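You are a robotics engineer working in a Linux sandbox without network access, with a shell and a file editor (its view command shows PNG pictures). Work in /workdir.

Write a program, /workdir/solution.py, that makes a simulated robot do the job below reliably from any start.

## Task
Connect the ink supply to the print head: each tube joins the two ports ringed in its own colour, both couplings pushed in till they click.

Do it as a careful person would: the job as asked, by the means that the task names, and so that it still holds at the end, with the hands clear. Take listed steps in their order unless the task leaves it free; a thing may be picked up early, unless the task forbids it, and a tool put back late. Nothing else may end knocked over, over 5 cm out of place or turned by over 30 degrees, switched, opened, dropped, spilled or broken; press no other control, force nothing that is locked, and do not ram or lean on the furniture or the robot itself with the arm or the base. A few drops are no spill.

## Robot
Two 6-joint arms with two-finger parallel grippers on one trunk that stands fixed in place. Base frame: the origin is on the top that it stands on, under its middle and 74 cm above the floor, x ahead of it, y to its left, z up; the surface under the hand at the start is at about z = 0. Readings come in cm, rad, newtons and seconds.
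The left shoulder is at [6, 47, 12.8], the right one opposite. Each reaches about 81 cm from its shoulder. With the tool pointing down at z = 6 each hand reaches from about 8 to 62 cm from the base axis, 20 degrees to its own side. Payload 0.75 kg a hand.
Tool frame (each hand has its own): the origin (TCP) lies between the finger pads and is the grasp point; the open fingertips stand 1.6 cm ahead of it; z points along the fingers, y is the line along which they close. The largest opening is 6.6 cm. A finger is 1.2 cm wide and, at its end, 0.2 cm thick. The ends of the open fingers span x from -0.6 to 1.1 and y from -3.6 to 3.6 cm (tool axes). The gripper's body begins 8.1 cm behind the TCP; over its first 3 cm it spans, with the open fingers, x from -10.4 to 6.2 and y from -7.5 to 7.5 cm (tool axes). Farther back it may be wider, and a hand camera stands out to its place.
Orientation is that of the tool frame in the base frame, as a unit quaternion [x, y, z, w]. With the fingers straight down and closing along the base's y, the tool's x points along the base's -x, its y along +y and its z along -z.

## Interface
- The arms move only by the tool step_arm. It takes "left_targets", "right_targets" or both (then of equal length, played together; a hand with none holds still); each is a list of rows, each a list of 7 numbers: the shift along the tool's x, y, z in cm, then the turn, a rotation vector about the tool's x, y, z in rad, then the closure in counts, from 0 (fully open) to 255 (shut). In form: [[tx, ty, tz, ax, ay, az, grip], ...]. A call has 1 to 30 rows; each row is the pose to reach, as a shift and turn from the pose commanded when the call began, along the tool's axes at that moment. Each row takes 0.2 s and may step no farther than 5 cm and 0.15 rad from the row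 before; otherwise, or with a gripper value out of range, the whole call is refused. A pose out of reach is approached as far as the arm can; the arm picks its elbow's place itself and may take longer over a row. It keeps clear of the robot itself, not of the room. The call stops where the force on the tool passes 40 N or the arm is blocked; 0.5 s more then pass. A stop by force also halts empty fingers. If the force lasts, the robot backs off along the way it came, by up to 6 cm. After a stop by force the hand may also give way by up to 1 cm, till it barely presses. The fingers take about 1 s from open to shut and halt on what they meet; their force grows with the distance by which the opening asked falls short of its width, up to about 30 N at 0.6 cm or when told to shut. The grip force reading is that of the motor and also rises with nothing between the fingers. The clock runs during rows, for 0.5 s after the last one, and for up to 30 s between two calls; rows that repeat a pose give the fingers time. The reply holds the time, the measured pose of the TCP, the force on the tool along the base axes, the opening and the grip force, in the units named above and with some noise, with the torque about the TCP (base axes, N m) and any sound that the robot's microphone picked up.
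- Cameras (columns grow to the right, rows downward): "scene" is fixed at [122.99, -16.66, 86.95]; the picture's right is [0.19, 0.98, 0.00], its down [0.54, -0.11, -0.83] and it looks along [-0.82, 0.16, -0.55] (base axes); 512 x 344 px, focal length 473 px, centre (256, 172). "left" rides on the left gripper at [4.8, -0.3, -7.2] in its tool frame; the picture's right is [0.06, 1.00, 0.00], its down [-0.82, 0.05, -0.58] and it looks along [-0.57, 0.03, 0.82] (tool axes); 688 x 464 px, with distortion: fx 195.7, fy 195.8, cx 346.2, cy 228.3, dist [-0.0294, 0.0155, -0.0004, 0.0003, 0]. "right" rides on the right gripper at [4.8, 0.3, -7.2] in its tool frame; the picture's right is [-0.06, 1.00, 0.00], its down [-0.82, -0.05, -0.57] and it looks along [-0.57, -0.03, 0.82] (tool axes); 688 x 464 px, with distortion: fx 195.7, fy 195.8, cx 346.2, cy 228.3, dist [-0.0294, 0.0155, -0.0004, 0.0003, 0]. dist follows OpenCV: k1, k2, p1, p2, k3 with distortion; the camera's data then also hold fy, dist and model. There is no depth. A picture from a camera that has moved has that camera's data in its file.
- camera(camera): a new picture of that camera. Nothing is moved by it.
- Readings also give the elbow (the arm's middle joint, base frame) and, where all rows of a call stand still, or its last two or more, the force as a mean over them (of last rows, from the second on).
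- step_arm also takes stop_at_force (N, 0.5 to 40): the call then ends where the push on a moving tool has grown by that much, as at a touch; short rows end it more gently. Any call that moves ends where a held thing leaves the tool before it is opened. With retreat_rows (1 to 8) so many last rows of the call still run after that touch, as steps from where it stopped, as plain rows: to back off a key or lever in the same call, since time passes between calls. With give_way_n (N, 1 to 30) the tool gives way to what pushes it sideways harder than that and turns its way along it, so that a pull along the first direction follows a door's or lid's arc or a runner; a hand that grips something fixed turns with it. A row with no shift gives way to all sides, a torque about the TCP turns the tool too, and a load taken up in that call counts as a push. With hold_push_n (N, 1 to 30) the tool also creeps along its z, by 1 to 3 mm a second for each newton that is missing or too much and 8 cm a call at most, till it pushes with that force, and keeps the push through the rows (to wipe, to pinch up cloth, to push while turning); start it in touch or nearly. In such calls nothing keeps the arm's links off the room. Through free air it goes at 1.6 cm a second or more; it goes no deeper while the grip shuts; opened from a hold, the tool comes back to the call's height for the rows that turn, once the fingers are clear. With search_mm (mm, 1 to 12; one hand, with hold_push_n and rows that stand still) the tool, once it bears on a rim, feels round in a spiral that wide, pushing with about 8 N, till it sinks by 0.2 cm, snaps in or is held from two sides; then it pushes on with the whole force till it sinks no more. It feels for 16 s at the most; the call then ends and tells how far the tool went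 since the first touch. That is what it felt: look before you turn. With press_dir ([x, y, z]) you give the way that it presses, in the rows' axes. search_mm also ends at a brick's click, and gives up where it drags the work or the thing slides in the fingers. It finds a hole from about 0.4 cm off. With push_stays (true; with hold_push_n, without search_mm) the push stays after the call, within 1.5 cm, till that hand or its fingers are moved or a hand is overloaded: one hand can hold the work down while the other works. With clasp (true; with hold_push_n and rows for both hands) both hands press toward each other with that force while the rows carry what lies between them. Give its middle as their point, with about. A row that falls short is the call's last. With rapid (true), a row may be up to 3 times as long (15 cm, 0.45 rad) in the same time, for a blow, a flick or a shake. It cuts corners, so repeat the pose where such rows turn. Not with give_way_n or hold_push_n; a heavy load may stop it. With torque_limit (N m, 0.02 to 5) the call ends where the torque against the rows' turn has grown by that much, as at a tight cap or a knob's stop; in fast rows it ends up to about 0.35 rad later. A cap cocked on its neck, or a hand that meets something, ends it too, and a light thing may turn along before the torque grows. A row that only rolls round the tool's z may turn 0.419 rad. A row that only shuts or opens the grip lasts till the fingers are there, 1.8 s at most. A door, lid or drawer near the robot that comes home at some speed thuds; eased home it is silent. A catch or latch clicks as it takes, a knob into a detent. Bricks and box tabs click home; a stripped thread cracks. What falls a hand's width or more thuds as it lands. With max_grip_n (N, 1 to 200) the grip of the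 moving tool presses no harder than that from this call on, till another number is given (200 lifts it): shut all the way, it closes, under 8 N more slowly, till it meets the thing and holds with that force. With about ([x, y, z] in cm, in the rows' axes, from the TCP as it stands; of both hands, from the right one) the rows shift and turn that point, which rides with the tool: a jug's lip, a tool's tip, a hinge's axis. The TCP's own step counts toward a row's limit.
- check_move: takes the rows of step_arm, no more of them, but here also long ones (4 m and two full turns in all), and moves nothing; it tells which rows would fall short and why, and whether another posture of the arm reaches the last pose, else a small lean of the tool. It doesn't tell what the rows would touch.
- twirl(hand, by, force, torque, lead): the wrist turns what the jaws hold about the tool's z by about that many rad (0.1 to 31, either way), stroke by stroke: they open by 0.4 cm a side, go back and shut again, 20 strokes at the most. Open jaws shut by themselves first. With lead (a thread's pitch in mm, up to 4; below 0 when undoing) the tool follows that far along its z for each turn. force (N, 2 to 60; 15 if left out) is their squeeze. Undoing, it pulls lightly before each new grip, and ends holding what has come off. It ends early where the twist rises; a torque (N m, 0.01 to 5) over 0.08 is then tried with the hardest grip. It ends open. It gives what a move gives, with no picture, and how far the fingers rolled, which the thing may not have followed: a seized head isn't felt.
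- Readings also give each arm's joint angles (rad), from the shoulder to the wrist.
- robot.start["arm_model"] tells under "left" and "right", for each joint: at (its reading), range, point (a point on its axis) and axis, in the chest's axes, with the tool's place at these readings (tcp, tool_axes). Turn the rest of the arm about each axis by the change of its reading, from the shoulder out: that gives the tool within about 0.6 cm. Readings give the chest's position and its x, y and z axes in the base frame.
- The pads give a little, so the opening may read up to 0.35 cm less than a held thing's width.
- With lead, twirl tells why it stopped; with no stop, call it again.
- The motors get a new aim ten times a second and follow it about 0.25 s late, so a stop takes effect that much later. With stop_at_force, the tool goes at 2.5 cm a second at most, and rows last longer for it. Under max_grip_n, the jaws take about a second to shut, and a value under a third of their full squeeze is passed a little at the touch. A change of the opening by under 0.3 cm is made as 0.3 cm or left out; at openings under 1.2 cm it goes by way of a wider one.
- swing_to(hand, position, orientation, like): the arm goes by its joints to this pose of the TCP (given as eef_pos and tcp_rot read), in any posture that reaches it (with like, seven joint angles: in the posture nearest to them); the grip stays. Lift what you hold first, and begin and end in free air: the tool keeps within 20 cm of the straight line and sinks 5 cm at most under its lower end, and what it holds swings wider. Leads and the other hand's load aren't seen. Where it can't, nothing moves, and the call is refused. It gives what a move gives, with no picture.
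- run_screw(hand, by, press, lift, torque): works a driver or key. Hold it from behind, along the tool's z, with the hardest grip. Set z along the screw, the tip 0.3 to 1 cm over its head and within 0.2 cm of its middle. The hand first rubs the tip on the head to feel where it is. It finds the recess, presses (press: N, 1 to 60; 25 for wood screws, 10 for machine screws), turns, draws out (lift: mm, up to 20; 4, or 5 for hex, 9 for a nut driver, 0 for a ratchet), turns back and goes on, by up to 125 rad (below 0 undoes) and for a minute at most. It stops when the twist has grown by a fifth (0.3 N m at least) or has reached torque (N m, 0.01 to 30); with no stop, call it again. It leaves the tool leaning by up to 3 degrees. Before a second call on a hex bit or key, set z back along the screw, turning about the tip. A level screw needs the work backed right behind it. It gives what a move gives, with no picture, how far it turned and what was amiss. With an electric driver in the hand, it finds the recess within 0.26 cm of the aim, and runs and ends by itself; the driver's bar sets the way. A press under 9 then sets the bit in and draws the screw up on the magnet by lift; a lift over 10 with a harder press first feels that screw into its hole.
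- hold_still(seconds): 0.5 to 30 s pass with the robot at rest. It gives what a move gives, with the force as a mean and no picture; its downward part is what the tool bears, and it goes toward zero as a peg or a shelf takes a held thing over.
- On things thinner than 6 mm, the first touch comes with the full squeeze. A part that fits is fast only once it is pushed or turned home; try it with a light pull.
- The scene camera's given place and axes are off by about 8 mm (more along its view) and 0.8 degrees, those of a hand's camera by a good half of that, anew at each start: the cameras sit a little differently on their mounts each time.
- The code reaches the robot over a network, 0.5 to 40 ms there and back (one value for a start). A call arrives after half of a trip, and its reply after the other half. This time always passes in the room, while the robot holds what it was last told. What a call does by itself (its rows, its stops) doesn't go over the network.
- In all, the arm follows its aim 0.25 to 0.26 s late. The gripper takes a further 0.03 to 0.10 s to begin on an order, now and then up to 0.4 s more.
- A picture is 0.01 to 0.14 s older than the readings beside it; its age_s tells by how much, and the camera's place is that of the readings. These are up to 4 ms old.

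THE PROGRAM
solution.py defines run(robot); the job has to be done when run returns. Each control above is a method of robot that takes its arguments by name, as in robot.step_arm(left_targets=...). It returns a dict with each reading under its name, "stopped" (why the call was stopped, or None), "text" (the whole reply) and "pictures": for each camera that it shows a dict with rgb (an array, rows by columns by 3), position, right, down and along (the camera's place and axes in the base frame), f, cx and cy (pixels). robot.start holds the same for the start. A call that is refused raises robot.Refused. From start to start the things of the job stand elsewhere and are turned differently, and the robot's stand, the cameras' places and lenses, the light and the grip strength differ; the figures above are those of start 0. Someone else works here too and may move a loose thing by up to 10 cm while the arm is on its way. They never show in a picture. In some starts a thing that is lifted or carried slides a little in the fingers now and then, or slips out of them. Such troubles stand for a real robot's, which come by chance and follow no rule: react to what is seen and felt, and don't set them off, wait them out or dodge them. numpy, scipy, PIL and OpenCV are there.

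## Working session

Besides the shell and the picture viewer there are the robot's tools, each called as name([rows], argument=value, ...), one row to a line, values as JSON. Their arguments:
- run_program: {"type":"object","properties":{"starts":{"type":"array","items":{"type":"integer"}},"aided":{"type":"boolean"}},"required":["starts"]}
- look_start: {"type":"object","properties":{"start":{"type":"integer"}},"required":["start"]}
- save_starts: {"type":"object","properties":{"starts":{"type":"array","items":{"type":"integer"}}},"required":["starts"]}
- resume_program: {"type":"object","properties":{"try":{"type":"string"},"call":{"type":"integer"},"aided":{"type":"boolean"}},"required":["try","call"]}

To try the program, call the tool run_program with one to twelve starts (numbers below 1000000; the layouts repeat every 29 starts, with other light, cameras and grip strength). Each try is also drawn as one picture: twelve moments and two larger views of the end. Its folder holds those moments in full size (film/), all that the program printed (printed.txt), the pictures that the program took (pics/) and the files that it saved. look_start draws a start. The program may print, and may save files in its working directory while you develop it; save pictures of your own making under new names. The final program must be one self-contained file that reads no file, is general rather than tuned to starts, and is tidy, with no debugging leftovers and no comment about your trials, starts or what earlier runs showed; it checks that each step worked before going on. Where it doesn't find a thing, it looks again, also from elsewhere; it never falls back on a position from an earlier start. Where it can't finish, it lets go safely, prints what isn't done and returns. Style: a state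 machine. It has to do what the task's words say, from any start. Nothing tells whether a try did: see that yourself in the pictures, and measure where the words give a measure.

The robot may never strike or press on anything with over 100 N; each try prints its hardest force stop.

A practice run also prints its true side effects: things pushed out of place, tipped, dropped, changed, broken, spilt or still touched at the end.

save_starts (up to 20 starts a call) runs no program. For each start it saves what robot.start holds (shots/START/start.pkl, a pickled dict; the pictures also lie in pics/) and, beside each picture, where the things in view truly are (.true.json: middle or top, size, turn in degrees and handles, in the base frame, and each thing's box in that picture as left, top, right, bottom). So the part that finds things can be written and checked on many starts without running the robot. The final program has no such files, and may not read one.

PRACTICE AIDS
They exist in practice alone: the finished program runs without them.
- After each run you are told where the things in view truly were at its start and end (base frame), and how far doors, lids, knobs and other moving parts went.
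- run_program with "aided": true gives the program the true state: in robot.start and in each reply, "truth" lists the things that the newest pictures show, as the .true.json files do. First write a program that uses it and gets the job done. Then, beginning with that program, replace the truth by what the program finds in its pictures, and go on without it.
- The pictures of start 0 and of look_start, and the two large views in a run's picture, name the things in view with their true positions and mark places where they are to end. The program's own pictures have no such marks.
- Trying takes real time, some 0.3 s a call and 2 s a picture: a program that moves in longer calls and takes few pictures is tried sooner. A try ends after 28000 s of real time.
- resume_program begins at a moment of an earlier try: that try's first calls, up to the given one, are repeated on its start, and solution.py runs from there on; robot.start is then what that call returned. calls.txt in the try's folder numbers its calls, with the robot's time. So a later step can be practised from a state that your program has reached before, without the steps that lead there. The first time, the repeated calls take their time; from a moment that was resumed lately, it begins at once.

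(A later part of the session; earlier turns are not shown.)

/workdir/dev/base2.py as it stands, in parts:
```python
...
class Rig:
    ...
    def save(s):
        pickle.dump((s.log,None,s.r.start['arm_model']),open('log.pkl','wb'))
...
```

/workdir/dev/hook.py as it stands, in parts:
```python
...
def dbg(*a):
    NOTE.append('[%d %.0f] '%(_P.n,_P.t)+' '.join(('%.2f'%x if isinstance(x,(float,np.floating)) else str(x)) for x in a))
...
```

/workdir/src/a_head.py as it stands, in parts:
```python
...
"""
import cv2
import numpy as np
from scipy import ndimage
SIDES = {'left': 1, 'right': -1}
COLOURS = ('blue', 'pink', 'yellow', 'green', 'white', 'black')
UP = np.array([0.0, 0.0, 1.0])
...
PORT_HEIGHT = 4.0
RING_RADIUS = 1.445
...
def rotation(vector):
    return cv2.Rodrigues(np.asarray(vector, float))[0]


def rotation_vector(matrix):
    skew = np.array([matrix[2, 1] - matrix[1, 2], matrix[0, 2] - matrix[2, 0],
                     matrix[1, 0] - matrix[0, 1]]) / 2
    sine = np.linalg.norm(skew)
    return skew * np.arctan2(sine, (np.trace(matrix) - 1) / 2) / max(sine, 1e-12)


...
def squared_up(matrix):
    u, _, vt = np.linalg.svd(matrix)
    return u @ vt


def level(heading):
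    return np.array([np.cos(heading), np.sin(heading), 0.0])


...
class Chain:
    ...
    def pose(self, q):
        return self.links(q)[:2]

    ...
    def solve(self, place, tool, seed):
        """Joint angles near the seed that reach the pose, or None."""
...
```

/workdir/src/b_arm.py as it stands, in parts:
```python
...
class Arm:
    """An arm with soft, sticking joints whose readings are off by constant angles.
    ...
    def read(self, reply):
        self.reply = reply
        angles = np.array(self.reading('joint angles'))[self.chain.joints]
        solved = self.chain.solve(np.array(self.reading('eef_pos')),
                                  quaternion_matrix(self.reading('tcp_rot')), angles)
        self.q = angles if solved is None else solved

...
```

View /workdir/v/m.png

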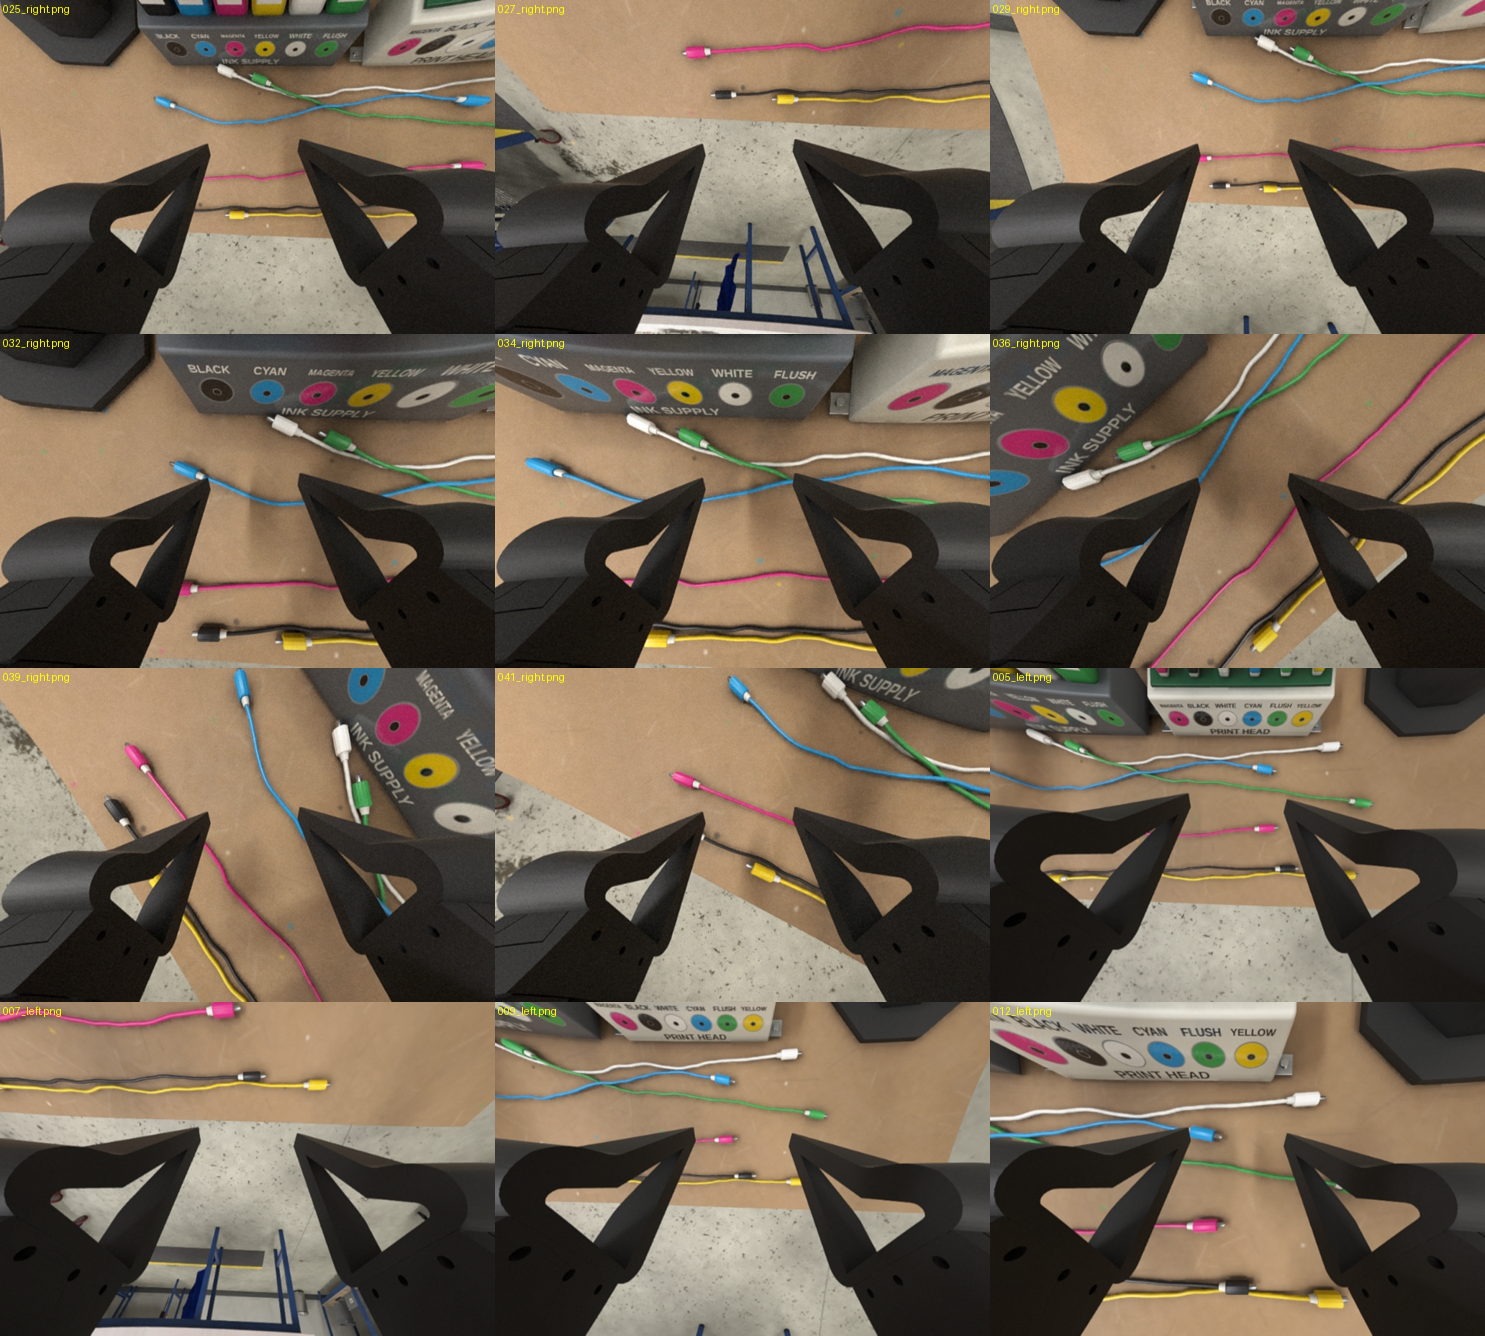

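```bash
cd /workdir; cat > src/c_cam.py <<'E'


# ---------------------------------------------------------------- pictures

class View:
    """A picture with the place and axes of the camera that took it."""

    def __init__(self, picture, place=None, axes=None, image=None):
        self.picture = picture
        self.image = picture['rgb'].astype(np.float32) if image is None else image
        self.place = np.array(picture['position'], float) if place is None else place
        self.axes = axes if axes is not None else squared_up(
            np.column_stack([picture['right'], picture['down'], picture['along']]))
        self.focal = np.array([picture['f'], picture.get('fy', picture['f'])])
        self.centre = np.array([picture['cx'], picture['cy']])
        self.dist = np.array(picture.get('dist', np.zeros(5)), float)

    def at(self, place, axes):
        return View(self.picture, place, axes, self.image)

    def nudged(self, step):
        return self.at(self.place + step[:3], rotation(step[3:]) @ self.axes)

    def _bend(self, x, y):
        k1, k2, p1, p2, k3 = self.dist
        r2 = np.minimum(x * x + y * y, 6.0)
        gain = 1 + r2 * (k1 + r2 * (k2 + r2 * k3))
        return np.stack([x * gain + 2 * p1 * x * y + p2 * (r2 + 2 * x * x),
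                         y * gain + p1 * (r2 + 2 * y * y) + 2 * p2 * x * y], -1)

    def pixels(self, points):
        local = (points - self.place) @ self.axes
        depth = np.maximum(local[..., 2], 1e-3)
        return self._bend(local[..., 0] / depth, local[..., 1] / depth) * self.focal + self.centre

    def rays(self, pixels):
        goal = (np.asarray(pixels, float) - self.centre) / self.focal
        flat = goal.copy()
        for _ in range(10):
            flat += 0.8 * (goal - self._bend(flat[..., 0], flat[..., 1]))
        return np.concatenate([flat, np.ones_like(flat[..., :1])], -1) @ self.axes.T

    def on_plane(self, pixels, point, normal):
        rays = self.rays(pixels)
        return self.place + rays * ((point - self.place) @ normal / (rays @ normal))[..., None]

    def inside(self, pixels, border=3):
        return np.all((pixels > border) & (pixels < np.array(self.image.shape[1::-1]) - border), -1)


def sample(image, pixels):
    grid = np.asarray(pixels, np.float32).reshape(-1, pixels.shape[-2], 2)
    values = cv2.remap(image, grid, None, cv2.INTER_LINEAR, borderMode=cv2.BORDER_REPLICATE)
    return values.reshape(pixels.shape[:-1] + image.shape[2:])


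def gauss_newton(residuals, guess, prior, spread, rounds=6, soft=3.0):
    """Robust least squares with a Gaussian prior; also gives the data's information matrix."""
    guess = np.array(guess, float)
    for _ in range(rounds):
        error = residuals(guess)
        steps = np.diag(1e-4 * spread)
        slopes = np.column_stack([(residuals(guess + s) - error) / s.sum() for s in steps])
        weighted = slopes.T / (1 + (error / soft) ** 2)
        information = weighted @ slopes
        guess -= np.linalg.solve(information + np.diag(spread ** -2.0),
                                 weighted @ error + (guess - prior) / spread ** 2)
    return guess, information


def table_colour(view):
    """The commonest colour of the table in the view."""
    x, y = np.meshgrid(np.arange(18, 46, 0.7), np.arange(-45, 45, 0.7))
    pixels = view.pixels(np.stack([x, y, 0 * x], -1))
    colours = sample(view.image, pixels)[view.inside(pixels)]
    r, g, b = colours.T
    tan = (r > 1.05 * g) & (g > 1.08 * b) & (b > 0.35 * r) & (r > 70)
    return np.median(colours[tan], 0) if tan.sum() > 20 else np.array([190.0, 150.0, 112.0])


def hue_scores(rgb, table):
    """For each tube colour, how surely each pixel has it (0 to 1), judged against the table."""
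    r, g, b = np.moveaxis(np.log((rgb + 12) / (table + 12)), -1, 0)
    red, blue, light = r - g, b - g, 0.3 * r + 0.5 * g + 0.2 * b

    def past(value, low, high):
        return np.clip((value - low) / (high - low), 0, 1)

    grey = past(red, 0.12, -0.02) * past(red, -0.50, -0.36) * past(blue, 0.58, 0.44)
    return {
        'blue': past(red, -0.36, -0.54) * past(blue, 0.22, 0.38),
        'pink': past(red, 0.10, 0.34) * past(blue, 0.22, 0.44),
        'yellow': past(blue, -0.16, -0.42) * past(red, -0.42, -0.26) * past(red, 0.22, 0.08),
        'green': past(red, -0.36, -0.58) * past(blue, 0.30, 0.16),
        'white': grey * past(blue, 0.05, 0.16) * past(light, -0.40, -0.10),
        'black': grey * past(blue, -0.06, 0.06) * past(light, -0.35, -0.65),
    }
E
cat > src/d_row.py <<'E'


# ---------------------------------------------------------------- the ports

class Row:
    """Six ports in a line on an upright face; out is the face's normal."""

    PITCHES = (3.8, 4.5)

    def __init__(self, place, pitch, colours):
        self.pitch, self.colours = pitch, colours
        self.put(place)

    def put(self, place):
        self.place = np.array(place, float)
        self.middle = np.array([place[0], place[1], PORT_HEIGHT])
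        self.axes = rotation(UP * place[2])
        self.out, self.along = self.axes.T[:2]
        self.ports = self.middle + np.outer(np.arange(6) - 2.5, self.along) * self.pitch

    def port(self, colour):
        return self.ports[self.colours.index(colour)]

    def circle(self, count):
        angles = np.linspace(0, 2 * np.pi, count, endpoint=False)
        return np.outer(np.cos(angles), self.along) + np.outer(np.sin(angles), UP)


def coloured_discs(view):
    """Round coloured patches that could be rings: (colour, pixel, place)."""
    discs = []
    scores = hue_scores(cv2.GaussianBlur(view.image, (0, 0), 0.6), table_colour(view))
    for colour in COLOURS[:4]:
        mask = (scores[colour] > 0.35).astype(np.uint8)
        for contour in cv2.findContours(mask, cv2.RETR_EXTERNAL, cv2.CHAIN_APPROX_NONE)[0]:
            if cv2.contourArea(contour) < 60:
                continue
            pixel, sizes, _ = cv2.fitEllipse(contour)
            if abs(cv2.contourArea(contour) / (np.pi * sizes[0] * sizes[1] / 4) - 1) > 0.08:
                continue
            place = view.on_plane(np.array(pixel), UP * PORT_HEIGHT, UP)
            rim = view.on_plane(contour[:, 0].astype(float), place, level(0))
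            extent = np.ptp(rim, axis=0)[1:] / (2 * RING_RADIUS)
            if np.all(np.abs(np.log(extent + 1e-6)) < 0.42):
                discs.append((colour, np.array(pixel), place))
    return discs


def ring_look(view, row, place):
    """How ring-like the face looks about this place, and how light it is there."""
    radii = np.linspace(0, 1.2 * RING_RADIUS, 13)
    pixels = view.pixels(place + radii[:, None, None] * row.circle(16))
    if not view.inside(pixels).all():
        return 0.0, 0.0
    light = np.log(sample(view.image, pixels).mean(-1) + 12)
    return light.mean(1).std() / (light.std(1).mean() + 0.03), light[5:9].mean()


def find_row(view, sign):
    """The row of ports on this side with its order of colours, or None."""
    discs = coloured_discs(view)
    best = None
    for _, _, first in discs:
        near = {}
        for colour, pixel, place in sorted(discs, key=lambda d: -d[2][1]):
            if 0 <= place[1] - first[1] < 27 and abs(place[0] - first[0]) < 5:
                near[colour] = (pixel, place)
        if len(near) < 4:
            continue
        pixels, places = map(np.array, zip(*near.values()))
        if sign * places[:, 1].mean() < 0:
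            continue
        for pitch in Row.PITCHES:
            slots = np.round((places[:, 1] - first[1]) / pitch)
            if len(set(slots)) < 4 or slots.max() > 5:
                continue
            ports = first + np.outer(slots * pitch, level(np.pi / 2))
            step, _ = gauss_newton(lambda s: (view.nudged(s).pixels(ports) - pixels).ravel() / 0.7,
                                   np.zeros(6), 0, np.array([1.5] * 3 + [0.06] * 3), soft=10)
            seen = view.nudged(step)
            error = np.abs(seen.pixels(ports) - pixels).max()
            cost = error + abs(np.log(np.ptp(places[:, 1]) / (pitch * slots.max()))) * 10
            if error < 2 and (best is None or cost < best[0]):
                best = cost, seen, first, pitch, dict(zip(slots.astype(int), near))
    if best is None:
        return None
    _, seen, first, pitch, known = best
    choices = []
    for start in range(max(known) - 5, 1):
        row = Row([first[0], first[1] + (start + 2.5) * pitch, 0], pitch,
                  [known.get(start + i) for i in range(6)])
        plain = [i for i in range(6) if row.colours[i] is None]
        looks = [ring_look(seen, row, row.ports[i]) for i in plain]
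        if looks[0][1] < looks[1][1]:
            plain.reverse()
        row.colours[plain[0]], row.colours[plain[1]] = 'white', 'black'
        choices.append((min(look[0] for look in looks), row))
    likeness, row = max(choices, key=lambda choice: choice[0])
    dbg('row', [round(float(c[0]), 2) for c in choices], best[0], row.pitch, row.colours)  #dbg
    return row if likeness > 0.7 else None


def ring_edges(view, row, reach):
    """Points of the rings' rims, with the pixels where they are seen and the normals there."""
    circle = row.circle(32)

    def ring(scale, shift=0):
        return row.ports[:, None] + scale * RING_RADIUS * np.roll(circle, shift, 0)

    pixels = view.pixels(ring(1))
    tangent = view.pixels(ring(1, -1)) - view.pixels(ring(1, 1))
    normal = tangent[..., ::-1] * [1, -1] / (np.linalg.norm(tangent, axis=-1, keepdims=True) + 1e-9)
    normal *= np.sign(((pixels - view.pixels(row.ports)[:, None]) * normal).sum(-1))[..., None]
    steps = np.arange(-reach, reach + 0.01, 0.25)
    profile = sample(view.image, pixels[:, :, None] + steps[:, None] * normal[:, :, None])
    inner, outer = (np.median(sample(view.image, view.pixels(ring(s))), 1) for s in (0.65, 1.25))
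    contrast = np.linalg.norm(inner - outer, axis=-1) + 1e-6
    share = np.einsum('rpsc,rc->rps', profile - outer[:, None, None],
                      (inner - outer) / contrast[:, None] ** 2)
    good = ((np.abs(share[..., :4].mean(-1) - 1) < 0.3) & (np.abs(share[..., -4:].mean(-1)) < 0.3)
            & view.inside(pixels, reach + 1) & (contrast[:, None] > 40)
            & np.isin(row.colours, COLOURS[:4])[:, None])
    after = np.argmax(share < 0.5, -1).clip(1)[..., None]
    high, low = (np.take_along_axis(share, k, -1)[..., 0] for k in (after - 1, after))
    shift = steps[after[..., 0] - 1] + 0.25 * (high - 0.5) / np.maximum(high - low, 1e-3)
    return ring(1)[good], (pixels + shift[..., None] * normal)[good], normal[good]


def sight_row(view, row, doubt):
    """The view set right by the rings in it and that fit's information matrix, or None."""
    spread = doubt * np.array([1.0] * 3 + [0.05] * 3)
    step = np.zeros(6)
    if doubt > 0.5:
        expected = dict(zip(row.colours, view.pixels(row.ports)))
        found = {}
        for colour, pixel, _ in coloured_discs(view):
            if np.linalg.norm(pixel - expected[colour]) < np.linalg.norm(
                    found.get(colour, expected[colour] + 45) - expected[colour]):
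                found[colour] = pixel
        if len(found) < 2:
            return None
        ports, pixels = np.array([row.port(c) for c in found]), np.array(list(found.values()))
        step, _ = gauss_newton(lambda s: (view.nudged(s).pixels(ports) - pixels).ravel() / 1.5,
                               step, 0, spread, soft=10)
    for reach in (5, 3.5, 2.5):
        points, pixels, normals = ring_edges(view.nudged(step), row, reach)
        if len(points) < 24:
            return None

        def misfit(s):
            return ((view.nudged(s).pixels(points) - pixels) * normals).sum(-1) / 0.4

        step, information = gauss_newton(misfit, step, 0, spread, rounds=3)
    if np.median(np.abs(misfit(step))) > 1.2:
        return None
    return view.nudged(step), information


# ---------------------------------------------------------------- hand and eye

class Eye:
    """An arm's camera.  It fits the joints' offsets, its own mount and its row's place."""

    FINGER_CORNERS = np.array([[1.1, -3.3, 1.6], [1.1, 3.3, 1.6]])

    def __init__(self, arm):
        self.arm, self.row = arm, None
        self.mount = np.zeros(6)
        self.sightings, self.corners, self.fingers = [], None, None

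    def look(self):
        picture = self.arm.robot.camera(camera=self.arm.side)['pictures'][self.arm.side]
        return self.corrected(View(picture), self.arm.q, self.arm.offset, self.mount)

    def corrected(self, raw, q, offset, mount):
        place, tool = self.arm.chain.pose(q)
        true_place, true_tool = self.arm.chain.pose(q + offset)
        return raw.at(true_place + true_tool @ (tool.T @ (raw.place - place) + mount[:3]),
                      true_tool @ rotation(mount[3:]) @ tool.T @ raw.axes)

    def note(self, view, doubt):
        """Keeps what the rings tell of this view, the newest; gives it as they set it right."""
        sighting = sight_row(view, self.row, doubt)
        if sighting is None:
            return None
        seen, information = sighting
        play = np.diag([0.08] * 3 + [0.003] * 3) ** 2
        weight = information @ np.linalg.inv(np.eye(6) + play @ information)
        values, vectors = np.linalg.eigh((weight + weight.T) / 2)
        into_row = np.kron(np.eye(2), self.row.axes)
        self.sightings.append((View(view.picture, image=view.image[:1]), self.arm.q.copy(),
                               self.row.axes.T @ (seen.place - self.row.middle),
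                               self.row.axes.T @ seen.axes,
                               (vectors * np.sqrt(values.clip(0))).T @ into_row))
        return seen

    def find_fingers(self, views):
        """The open fingers are what stays dark in every view; notes their front corners."""
        light = np.array([view.image.mean(-1) / table_colour(view).mean() for view in views])
        brightest = cv2.GaussianBlur(light.max(0), (0, 0), 1.0)
        self.fingers = ndimage.binary_dilation(brightest < 0.62, iterations=3)
        usual = np.sort(light, 0)[len(views) // 2:].mean(0)
        place, tool = self.arm.pose()
        corners = []
        for expected, inward in zip(views[-1].pixels(place + self.FINGER_CORNERS @ tool.T), (1, -1)):
            grid = expected + np.stack(np.meshgrid(*[np.arange(-24, 24, 0.25)] * 2), -1)
            patch = sample(usual, grid)
            dark = patch < (np.percentile(patch, 3) + np.percentile(patch, 85)) / 2
            labels = ndimage.label(dark)[0]
            finger = grid[labels == np.bincount(labels[dark]).argmax()]
            reach = finger @ [0.6 * inward, -0.8]
            corners.append(finger[reach > reach.max() - 0.3].mean(0))
        self.corners = np.array(corners)

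    def fit(self):
        def misfit(values):
            row = Row(values[12:], self.row.pitch, self.row.colours)
            errors = []
            for raw, q, place, axes, weight in self.sightings:
                view = self.corrected(raw, q, values[:6], values[6:12])
                errors.append(weight @ np.r_[row.axes.T @ (view.place - row.middle) - place,
                                             rotation_vector(row.axes.T @ view.axes @ axes.T)])
            if self.corners is not None:
                tcp, tool = self.arm.chain.pose(q + values[:6])
                errors.append((view.pixels(tcp + self.FINGER_CORNERS @ tool.T)
                               - self.corners).ravel() / 0.6)
            return np.concatenate(errors)

        guess = np.r_[self.arm.offset, self.mount, self.row.place]
        spread = np.r_[[0.025] * 3, [0.045] * 3, [0.3] * 3, [0.007] * 3, 5, 5, 0.05]
        values, _ = gauss_newton(misfit, guess, np.r_[np.zeros(12), guess[12:14], 0], spread,
                                 rounds=4, soft=4)
        self.arm.offset, self.mount = values[:6], values[6:12]
        self.row.put(values[12:])
        self.misfit = misfit(values)  #dbg
E
cat > dev/off.py <<'E'
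import pickle,types,sys,glob,json,os
import numpy as np,cv2
from PIL import Image
np.set_printoptions(precision=2,suppress=True,linewidth=220)
G={'dbg':lambda *a:print('   ',*a) if G.get('V') else None,'trace':lambda a:None}
for f in sorted(glob.glob('/workdir/src/*.py')): exec(compile(open(f).read(),f,'exec'),G)
globals().update({k:v for k,v in G.items() if not k.startswith('__')})
def load(run):
    d=pickle.load(open(f'/workdir/runs/{run}/log.pkl','rb'))
    P=[l for l in d['log'] if l['k']=='pic']
    fs=[f for f in sorted(glob.glob(f'/workdir/runs/{run}/pics/*.png')) if not os.path.basename(f).startswith('000')]
    for l,f in zip(P,fs[-len(P):]):
        l['file']=f; assert l['side'] in f
    return d,P
def pic(l): return dict(l['pic'],rgb=np.array(Image.open(l['file']).convert('RGB')))
class Fake:
    def __init__(s,d): s.start=d['start']
    def camera(s,camera): return {'pictures':{camera:pic(s.l)}}
def look(eye,l):
    eye.arm.read(l['read']);eye.arm.robot.l=l
    return eye.look()
E
cat > dev/t1.py <<'E'
from off import *
import time
G['V']=1
for run in sys.argv[1:]:
    d,P=load(run)
    for s in SIDES:
        a=Arm(Fake(d),s);e=Eye(a);V=[];out=''
        t=time.time()
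        for l in [l for l in P if l['side']==s][:8]:
            v=look(e,l);V.append(v)
            if e.row is None: e.row=find_row(v,a.sign)
            if e.row is None: print('none');continue
            r=e.note(v,1.0)
            out+=' -' if r is None else ' %.1f'%np.linalg.norm(r.place-v.place)
            if r is not None: e.fit()
        m0=e.mount.copy()
        e.find_fingers(V)
        v=look(e,l);p,R=a.pose();raw=View(v.picture);p0,R0=a.chain.pose(a.q)
        e.fit()
        print(run,s,out,'off',np.degrees(a.offset),'mount',m0[:3],e.mount[:3],np.degrees(e.mount[3:]),e.row.place,'rms %.2f'%e.misfit.std(),e.misfit[-4:],'t %.1f'%(time.time()-t))
E
cd dev; python3 t1.py 013_start0 013_start12 013_start8 013_start21
```

```text
    row [2.71] 0.6197696336437905 3.8 ['pink', 'black', 'white', 'blue', 'green', 'yellow']
013_start0 left  2.1 - 0.2 0.1 0.2 0.4 0.5 - off [-0.13  0.55 -0.71  2.54 -1.32 -1.31] mount [-0.16  0.5  -0.34] [ 0.36  0.55 -0.46] [-0.11  0.09 -0.2 ] [16.04 14.3  -0.01] rms 1.29 [ 0.09 -0.45  0.06 -1.13] t 0.9
    row [1.38, 0.2] 0.493461052683825 4.5 ['black', 'blue', 'pink', 'yellow', 'white', 'green']
013_start0 right  2.2 - 0.4 0.2 0.3 0.6 0.2 - off [-0.22  0.15 -0.7   3.76 -0.92  1.2 ] mount [-0.5  -0.31  0.41] [-0.26 -0.37  0.58] [ 0.12  0.29 -0.23] [ 15.94 -15.73   0.01] rms 1.13 [ 0.33 -0.11 -0.49 -1.04] t 0.8
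    row [2.2] 0.178263631421967 3.8 ['pink', 'black', 'white', 'blue', 'green', 'yellow']
013_start12 left  1.4 - 0.3 0.2 0.1 0.4 0.2 - off [-0.15  0.62 -0.09  2.14 -0.84 -3.4 ] mount [-0.48  0.11 -0.26] [-0.18  0.16 -0.24] [-0.28 -0.29 -0.09] [15.68 14.66 -0.01] rms 1.05 [ 0.26 -0.18 -0.08 -0.73] t 0.8
    row [2.28, 0.31] 0.5166463411735659 4.5 ['black', 'blue', 'pink', 'yellow', 'white', 'green']
013_start12 right  2.0 - 0.5 0.2 0.1 0.2 0.3 - off [ 0.18  0.18 -0.21 -2.95 -1.17 -3.9 ] mount [ 0.28 -0.09 -0.16] [ 0.8  -0.19 -0.4 ] [ 0.2   0.57 -0.05] [ 16.61 -16.68  -0.01] rms 1.00 [-0.35 -0.74 -0.01 -0.61] t 0.8
    row [3.48] 0.20766308185039484 3.8 ['pink', 'black', 'white', 'blue', 'green', 'yellow']
013_start8 left  1.4 - 0.2 0.1 0.2 0.4 0.2 - off [-0.04  0.92 -0.4   1.9   0.89 -2.67] mount [ 0.39 -0.07  0.37] [ 0.62 -0.07  0.48] [-0.25 -0.1   0.07] [15.29 19.69 -0.  ] rms 0.87 [ 0.27 -0.63 -0.23 -0.69] t 0.8
    row [0.84, 0.17] 1.3504705510992225 3.8 ['black', 'blue', 'pink', 'yellow', 'white', 'green']
013_start8 right  - - 1.5 2.7 3.8 - 1.6 4.6 off [ 0.28 -1.81  0.97  6.67 -3.04  2.08] mount [-0.04  1.12  0.1 ] [ 0.63  0.54 -0.1 ] [-0.05 -0.74  0.17] [ 16.73 -11.65  -0.02] rms 8.61 [-0.76 -0.63 -0.03  0.12] t 0.7
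    row [2.75] 0.8878155248086466 3.8 ['pink', 'black', 'white', 'blue', 'green', 'yellow']
013_start21 left  3.2 - 0.2 0.2 0.1 0.3 0.4 - off [ 0.22  1.1  -0.4  -3.33  2.5   0.26] mount [ 0.1   0.37 -0.18] [ 0.44  0.46 -0.29] [-0.42 -0.05  0.01] [15.48 15.38  0.02] rms 0.83 [ 0.15 -0.66  0.16 -0.35] t 0.8
    row [2.07, 0.22] 0.7386370240000237 4.5 ['black', 'blue', 'pink', 'yellow', 'white', 'green']
013_start21 right  1.6 - 0.6 0.1 0.1 0.4 0.4 - off [ 0.06 -0.03 -0.24 -1.26 -1.91  2.76] mount [-0.04 -0.19  0.21] [ 0.19 -0.18  0.16] [-0.56  0.15  0.03] [ 16.75 -16.59  -0.  ] rms 0.90 [ 0.05 -0.3   0.   -0.5 ] t 0.8
```

```bash
cd /workdir/dev; cat > t2.py <<'E'
from off import *
O=[]
for n in range(29):
    st=pickle.load(open(f'../shots/{n}/start.pkl','rb'))
    for s in SIDES:
        a=Arm(types.SimpleNamespace(start=st),s);e=Eye(a);v=View(st['pictures'][s])
        e.find_fingers([v]);p,R=a.pose()
        r=v.rays(e.corners)@R;c=R.T@(v.place-p)
        d=6.6/np.linalg.norm(r[1]-r[0]);X=c+d*r
        O.append(np.r_[X.mean(0),X[1]-X[0],v.focal[0]])
O=np.array(O);print(np.median(O[::2],0),np.median(O[1::2],0),O.mean(0),O.std(0),sep='\n')
d,P=load('013_start8');a=Arm(Fake(d),'right');e=Eye(a);v=look(e,P[8])
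for x in coloured_discs(v):print(x)
E
python3 t2.py
```

```text
[  0.67  -0.16   2.04   0.08   6.6   -0.22 195.7 ]
[  0.72  -0.1    1.67  -0.08   6.6    0.22 195.7 ]
[  0.56  -0.11   2.45  -0.     6.59  -0.   195.7 ]
[0.67 0.36 1.66 0.22 0.02 0.3  0.  ]
('blue', array([262.6 , 160.17]), array([ 25.05, -25.51,   4.  ]))
('blue', array([287.63, 106.96]), array([ 19.21, -22.4 ,   4.  ]))
('pink', array([323.72, 106.38]), array([ 19.44, -18.31,   4.  ]))
('yellow', array([357.67, 105.76]), array([ 19.63, -14.53,   4.  ]))
('green', array([420.61, 105.08]), array([20.  , -7.65,  4.  ]))
```

```bash
cd /workdir/dev; cat > t2.py <<'E'
from off import *
O=[];T=[]
for n in range(29):
    st=pickle.load(open(f'../shots/{n}/start.pkl','rb'))
    for s in SIDES:
        a=Arm(types.SimpleNamespace(start=st),s);e=Eye(a);v=View(st['pictures'][s])
        e.find_fingers([v]);p,R=a.pose()
        im=v.image.copy()
        for c in e.corners: cv2.circle(im,tuple(np.round(c).astype(int)),1,(255,0,0),-1)
        T.append(im[160:230,250:440])
T+=[T[0]*0]*2
Image.fromarray(np.vstack([np.hstack(T[i:i+6]) for i in range(0,60,6)]).astype(np.uint8)).save('../v/m.png')
E
python3 t2.py
```

```text
(no output)
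```

View /workdir/v/m.png

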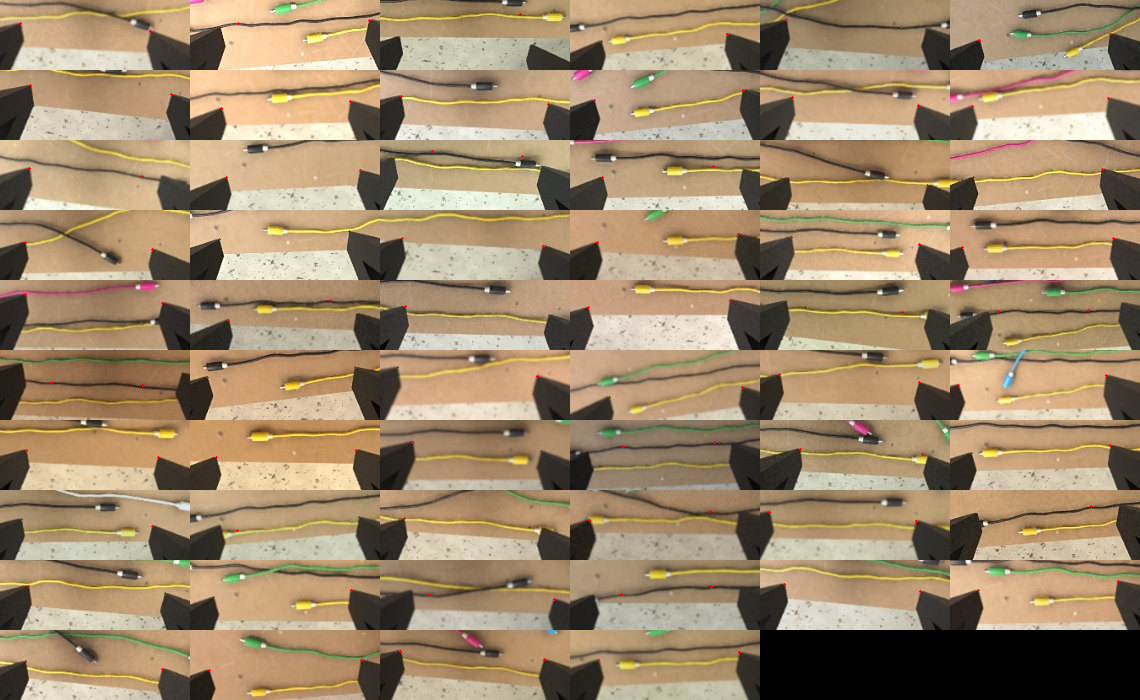

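```bash
cd /workdir/dev; sed -i 's/np.arange(-24, 24, 0.25)/np.arange(-36, 36, 0.25)/' ../src/c_cam.py ../src/d_row.py; cat > t2.py <<'E'
from off import *
O=[]
for n in range(29):
    st=pickle.load(open(f'../shots/{n}/start.pkl','rb'))
    for s in SIDES:
        a=Arm(types.SimpleNamespace(start=st),s);e=Eye(a);v=View(st['pictures'][s])
        li=v.image.mean(-1); m=cv2.morphologyEx((li<.6*table_colour(v).mean()).astype(np.uint8),cv2.MORPH_OPEN,np.ones((11,11),np.uint8))
        m=ndimage.binary_dilation(m,iterations=5); 
        v.image[~m]=table_colour(v)
        e.find_fingers([v]);p,R=a.pose()
        r=v.rays(e.corners)@R;c=R.T@(v.place-p)
        d=6.6/np.linalg.norm(r[1]-r[0]);X=c+d*r
        O.append(np.r_[X.mean(0),X[1]-X[0],a.sign])
O=np.array(O);O[:,3:6:2]*=O[:,6:]
print(np.median(O,0));ok=(abs(O[:,3]-np.median(O[:,3]))<.17)&(abs(O[:,5]-np.median(O[:,5]))<.17)
print(ok.sum(),O[ok].mean(0),O[ok].std(0))
for s in(1,-1):print(O[ok&(O[:,6]==s)].mean(0))
E
python3 t2.py
```

```text
[ 0.89 -0.12  1.52  0.07  6.6  -0.23  0.  ]
58 [ 0.9  -0.09  1.53  0.08  6.6  -0.23  0.  ] [0.38 0.3  0.42 0.05 0.   0.03 1.  ]
[ 0.89 -0.19  1.56  0.08  6.6  -0.23  1.  ]
[ 0.91  0.01  1.5   0.07  6.6  -0.23 -1.  ]
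```

```bash
cd /workdir; python3 - <<'E'
import re
s=open('src/d_row.py').read()
s=s.replace('"""Round coloured patches that could be rings: (colour, pixel, place)."""','"""Round coloured patches that could be rings: (colour, pixel, place, apparent scale)."""')
s=s.replace("discs.append((colour, np.array(pixel), place))","discs.append((colour, np.array(pixel), place, extent[0]))")
s=s.replace("for colour, pixel, _ in coloured_discs(view):","for colour, pixel, _, _ in coloured_discs(view):")
a=s.index("    discs = coloured_discs(view)\n    best = None");b=s.index("    if best is None:\n        return None\n    _, seen")
s=s[:a]+'''    discs = coloured_discs(view)
    best = None
    for group in itertools.product(*([d for d in discs if d[0] == c] for c in COLOURS[:4])):
        colours, pixels, places, scales = map(np.array, zip(*sorted(group, key=lambda d: d[2][1])))
        gaps = np.diff(places[:, 1]) * 2 / (scales[1:] + scales[:-1])
        for pitch in Row.PITCHES:
            slots = np.r_[0, np.cumsum(np.round(gaps / pitch))].astype(int)
            if len(set(slots)) < 4 or slots.max() > 5 or sign * places[:, 1].mean() < 0:
                continue
            ports = places.mean(0) + np.outer((slots - slots.mean()) * pitch, level(np.pi / 2))
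            step, _ = gauss_newton(lambda s: (view.nudged(s).pixels(ports) - pixels).ravel() / 0.5,
                                   np.zeros(6), 0, np.array([2.0] * 3 + [0.07] * 3), soft=20)
            error = np.abs(view.nudged(step).pixels(ports) - pixels).max()
            cost = error + 20 * abs(np.log(gaps.sum() / (pitch * slots.max())))
            if error < 2 and (best is None or cost < best[0]):
                best = cost, view.nudged(step), ports[0], pitch, dict(zip(slots, map(str, colours)))
'''+s[b:]
s=s.replace("[[1.1, -3.3, 1.6], [1.1, 3.3, 1.6]]","[[0.85, -3.3, 1.58], [0.85, 3.3, 1.58]]").replace("[0.3] * 3, [0.007] * 3","[0.4] * 3, [0.007] * 3")
open('src/d_row.py','w').write(s)
s=open('src/a_head.py').read().replace("import cv2\n","import itertools\n\nimport cv2\n");open('src/a_head.py','w').write(s)
E
cd dev; python3 t1.py 013_start0 013_start12 013_start8 013_start21
```

```text
    row [2.84] 1.4596958730932403 3.8 ['pink', 'black', 'white', 'blue', 'green', 'yellow']
013_start0 left  1.7 - 0.2 0.1 0.2 0.4 0.5 - off [-0.12  0.31 -0.55  2.62 -1.19 -1.23] mount [-0.14  0.54 -0.39] [ 0.13  0.55 -0.46] [-0.11 -0.01 -0.18] [16.13 14.34 -0.01] rms 1.05 [ 0.08 -0.12 -0.01 -0.7 ] t 0.8
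    row [1.86, 0.18] 0.3954959771259255 4.5 ['black', 'blue', 'pink', 'yellow', 'white', 'green']
013_start0 right  2.3 - 0.4 0.2 0.2 0.6 0.2 - off [-0.22 -0.13 -0.49  3.84 -0.84  1.22] mount [-0.58 -0.3   0.52] [-0.49 -0.36  0.58] [ 0.15  0.22 -0.2 ] [ 16.01 -15.78   0.01] rms 0.91 [ 0.11  0.18 -0.25 -0.58] t 0.7
    row [2.24] 1.1411358337391047 3.8 ['pink', 'black', 'white', 'blue', 'green', 'yellow']
013_start12 left  1.0 - 0.3 0.2 0.1 0.4 0.2 - off [-0.14  0.3   0.17  2.23 -0.81 -3.34] mount [-0.51  0.11 -0.27] [-0.43  0.15 -0.24] [-0.33 -0.3  -0.11] [15.75 14.68 -0.01] rms 0.87 [ 0.18  0.16  0.01 -0.44] t 0.7
    row [2.32, 0.29] 0.49104315450396663 4.5 ['black', 'blue', 'pink', 'yellow', 'white', 'green']
013_start12 right  1.6 - 0.5 0.2 0.1 0.2 0.3 - off [ 0.19 -0.07 -0.02 -2.86 -1.04 -3.87] mount [ 0.32 -0.09 -0.2 ] [ 0.58 -0.18 -0.4 ] [ 0.2   0.44 -0.04] [ 16.68 -16.71  -0.01] rms 0.80 [-0.31 -0.3   0.01 -0.15] t 0.7
    row [3.55] 1.304919032754635 3.8 ['pink', 'black', 'white', 'blue', 'green', 'yellow']
013_start8 left  0.6 - 0.2 0.1 0.2 0.4 0.2 - off [-0.03  0.68 -0.19  2.    1.02 -2.67] mount [ 0.39 -0.07  0.39] [ 0.4  -0.08  0.49] [-0.27 -0.23  0.03] [15.34 19.74 -0.  ] rms 0.70 [ 0.14 -0.08 -0.13 -0.24] t 0.7
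    row [1.01, 0.34] 0.6057085864608395 4.5 ['black', 'blue', 'pink', 'yellow', 'white', 'green']
013_start8 right  7.6 - 0.3 0.3 0.2 0.3 0.4 0.3 off [-0.6  -0.94  0.32 10.28 -2.35 -1.56] mount [ 0.13  0.44 -0.16] [ 0.39  0.42 -0.37] [-0.43 -0.1   0.19] [ 15.09 -10.08   0.04] rms 0.73 [-0.27 -0.86  0.11  0.09] t 0.9
    row [2.9] 1.352218569795506 3.8 ['pink', 'black', 'white', 'blue', 'green', 'yellow']
013_start21 left  2.7 - 0.1 0.2 0.1 0.3 0.4 - off [ 0.23  0.87 -0.23 -3.26  2.61  0.34] mount [ 0.12  0.39 -0.22] [ 0.22  0.46 -0.3 ] [-0.42 -0.15  0.05] [15.56 15.43  0.02] rms 0.67 [ 0.08 -0.26  0.13  0.09] t 0.7
    row [2.3, 0.23] 0.6624137602889066 4.5 ['black', 'blue', 'pink', 'yellow', 'white', 'green']
013_start21 right  1.9 - 0.6 0.1 0.1 0.4 0.4 - off [ 0.07 -0.29 -0.02 -1.18 -1.81  2.8 ] mount [-0.05 -0.2   0.24] [-0.04 -0.18  0.17] [-0.53  0.04  0.02] [ 16.82 -16.66  -0.  ] rms 0.82 [-0.07  0.19  0.17 -0.03] t 0.7
```

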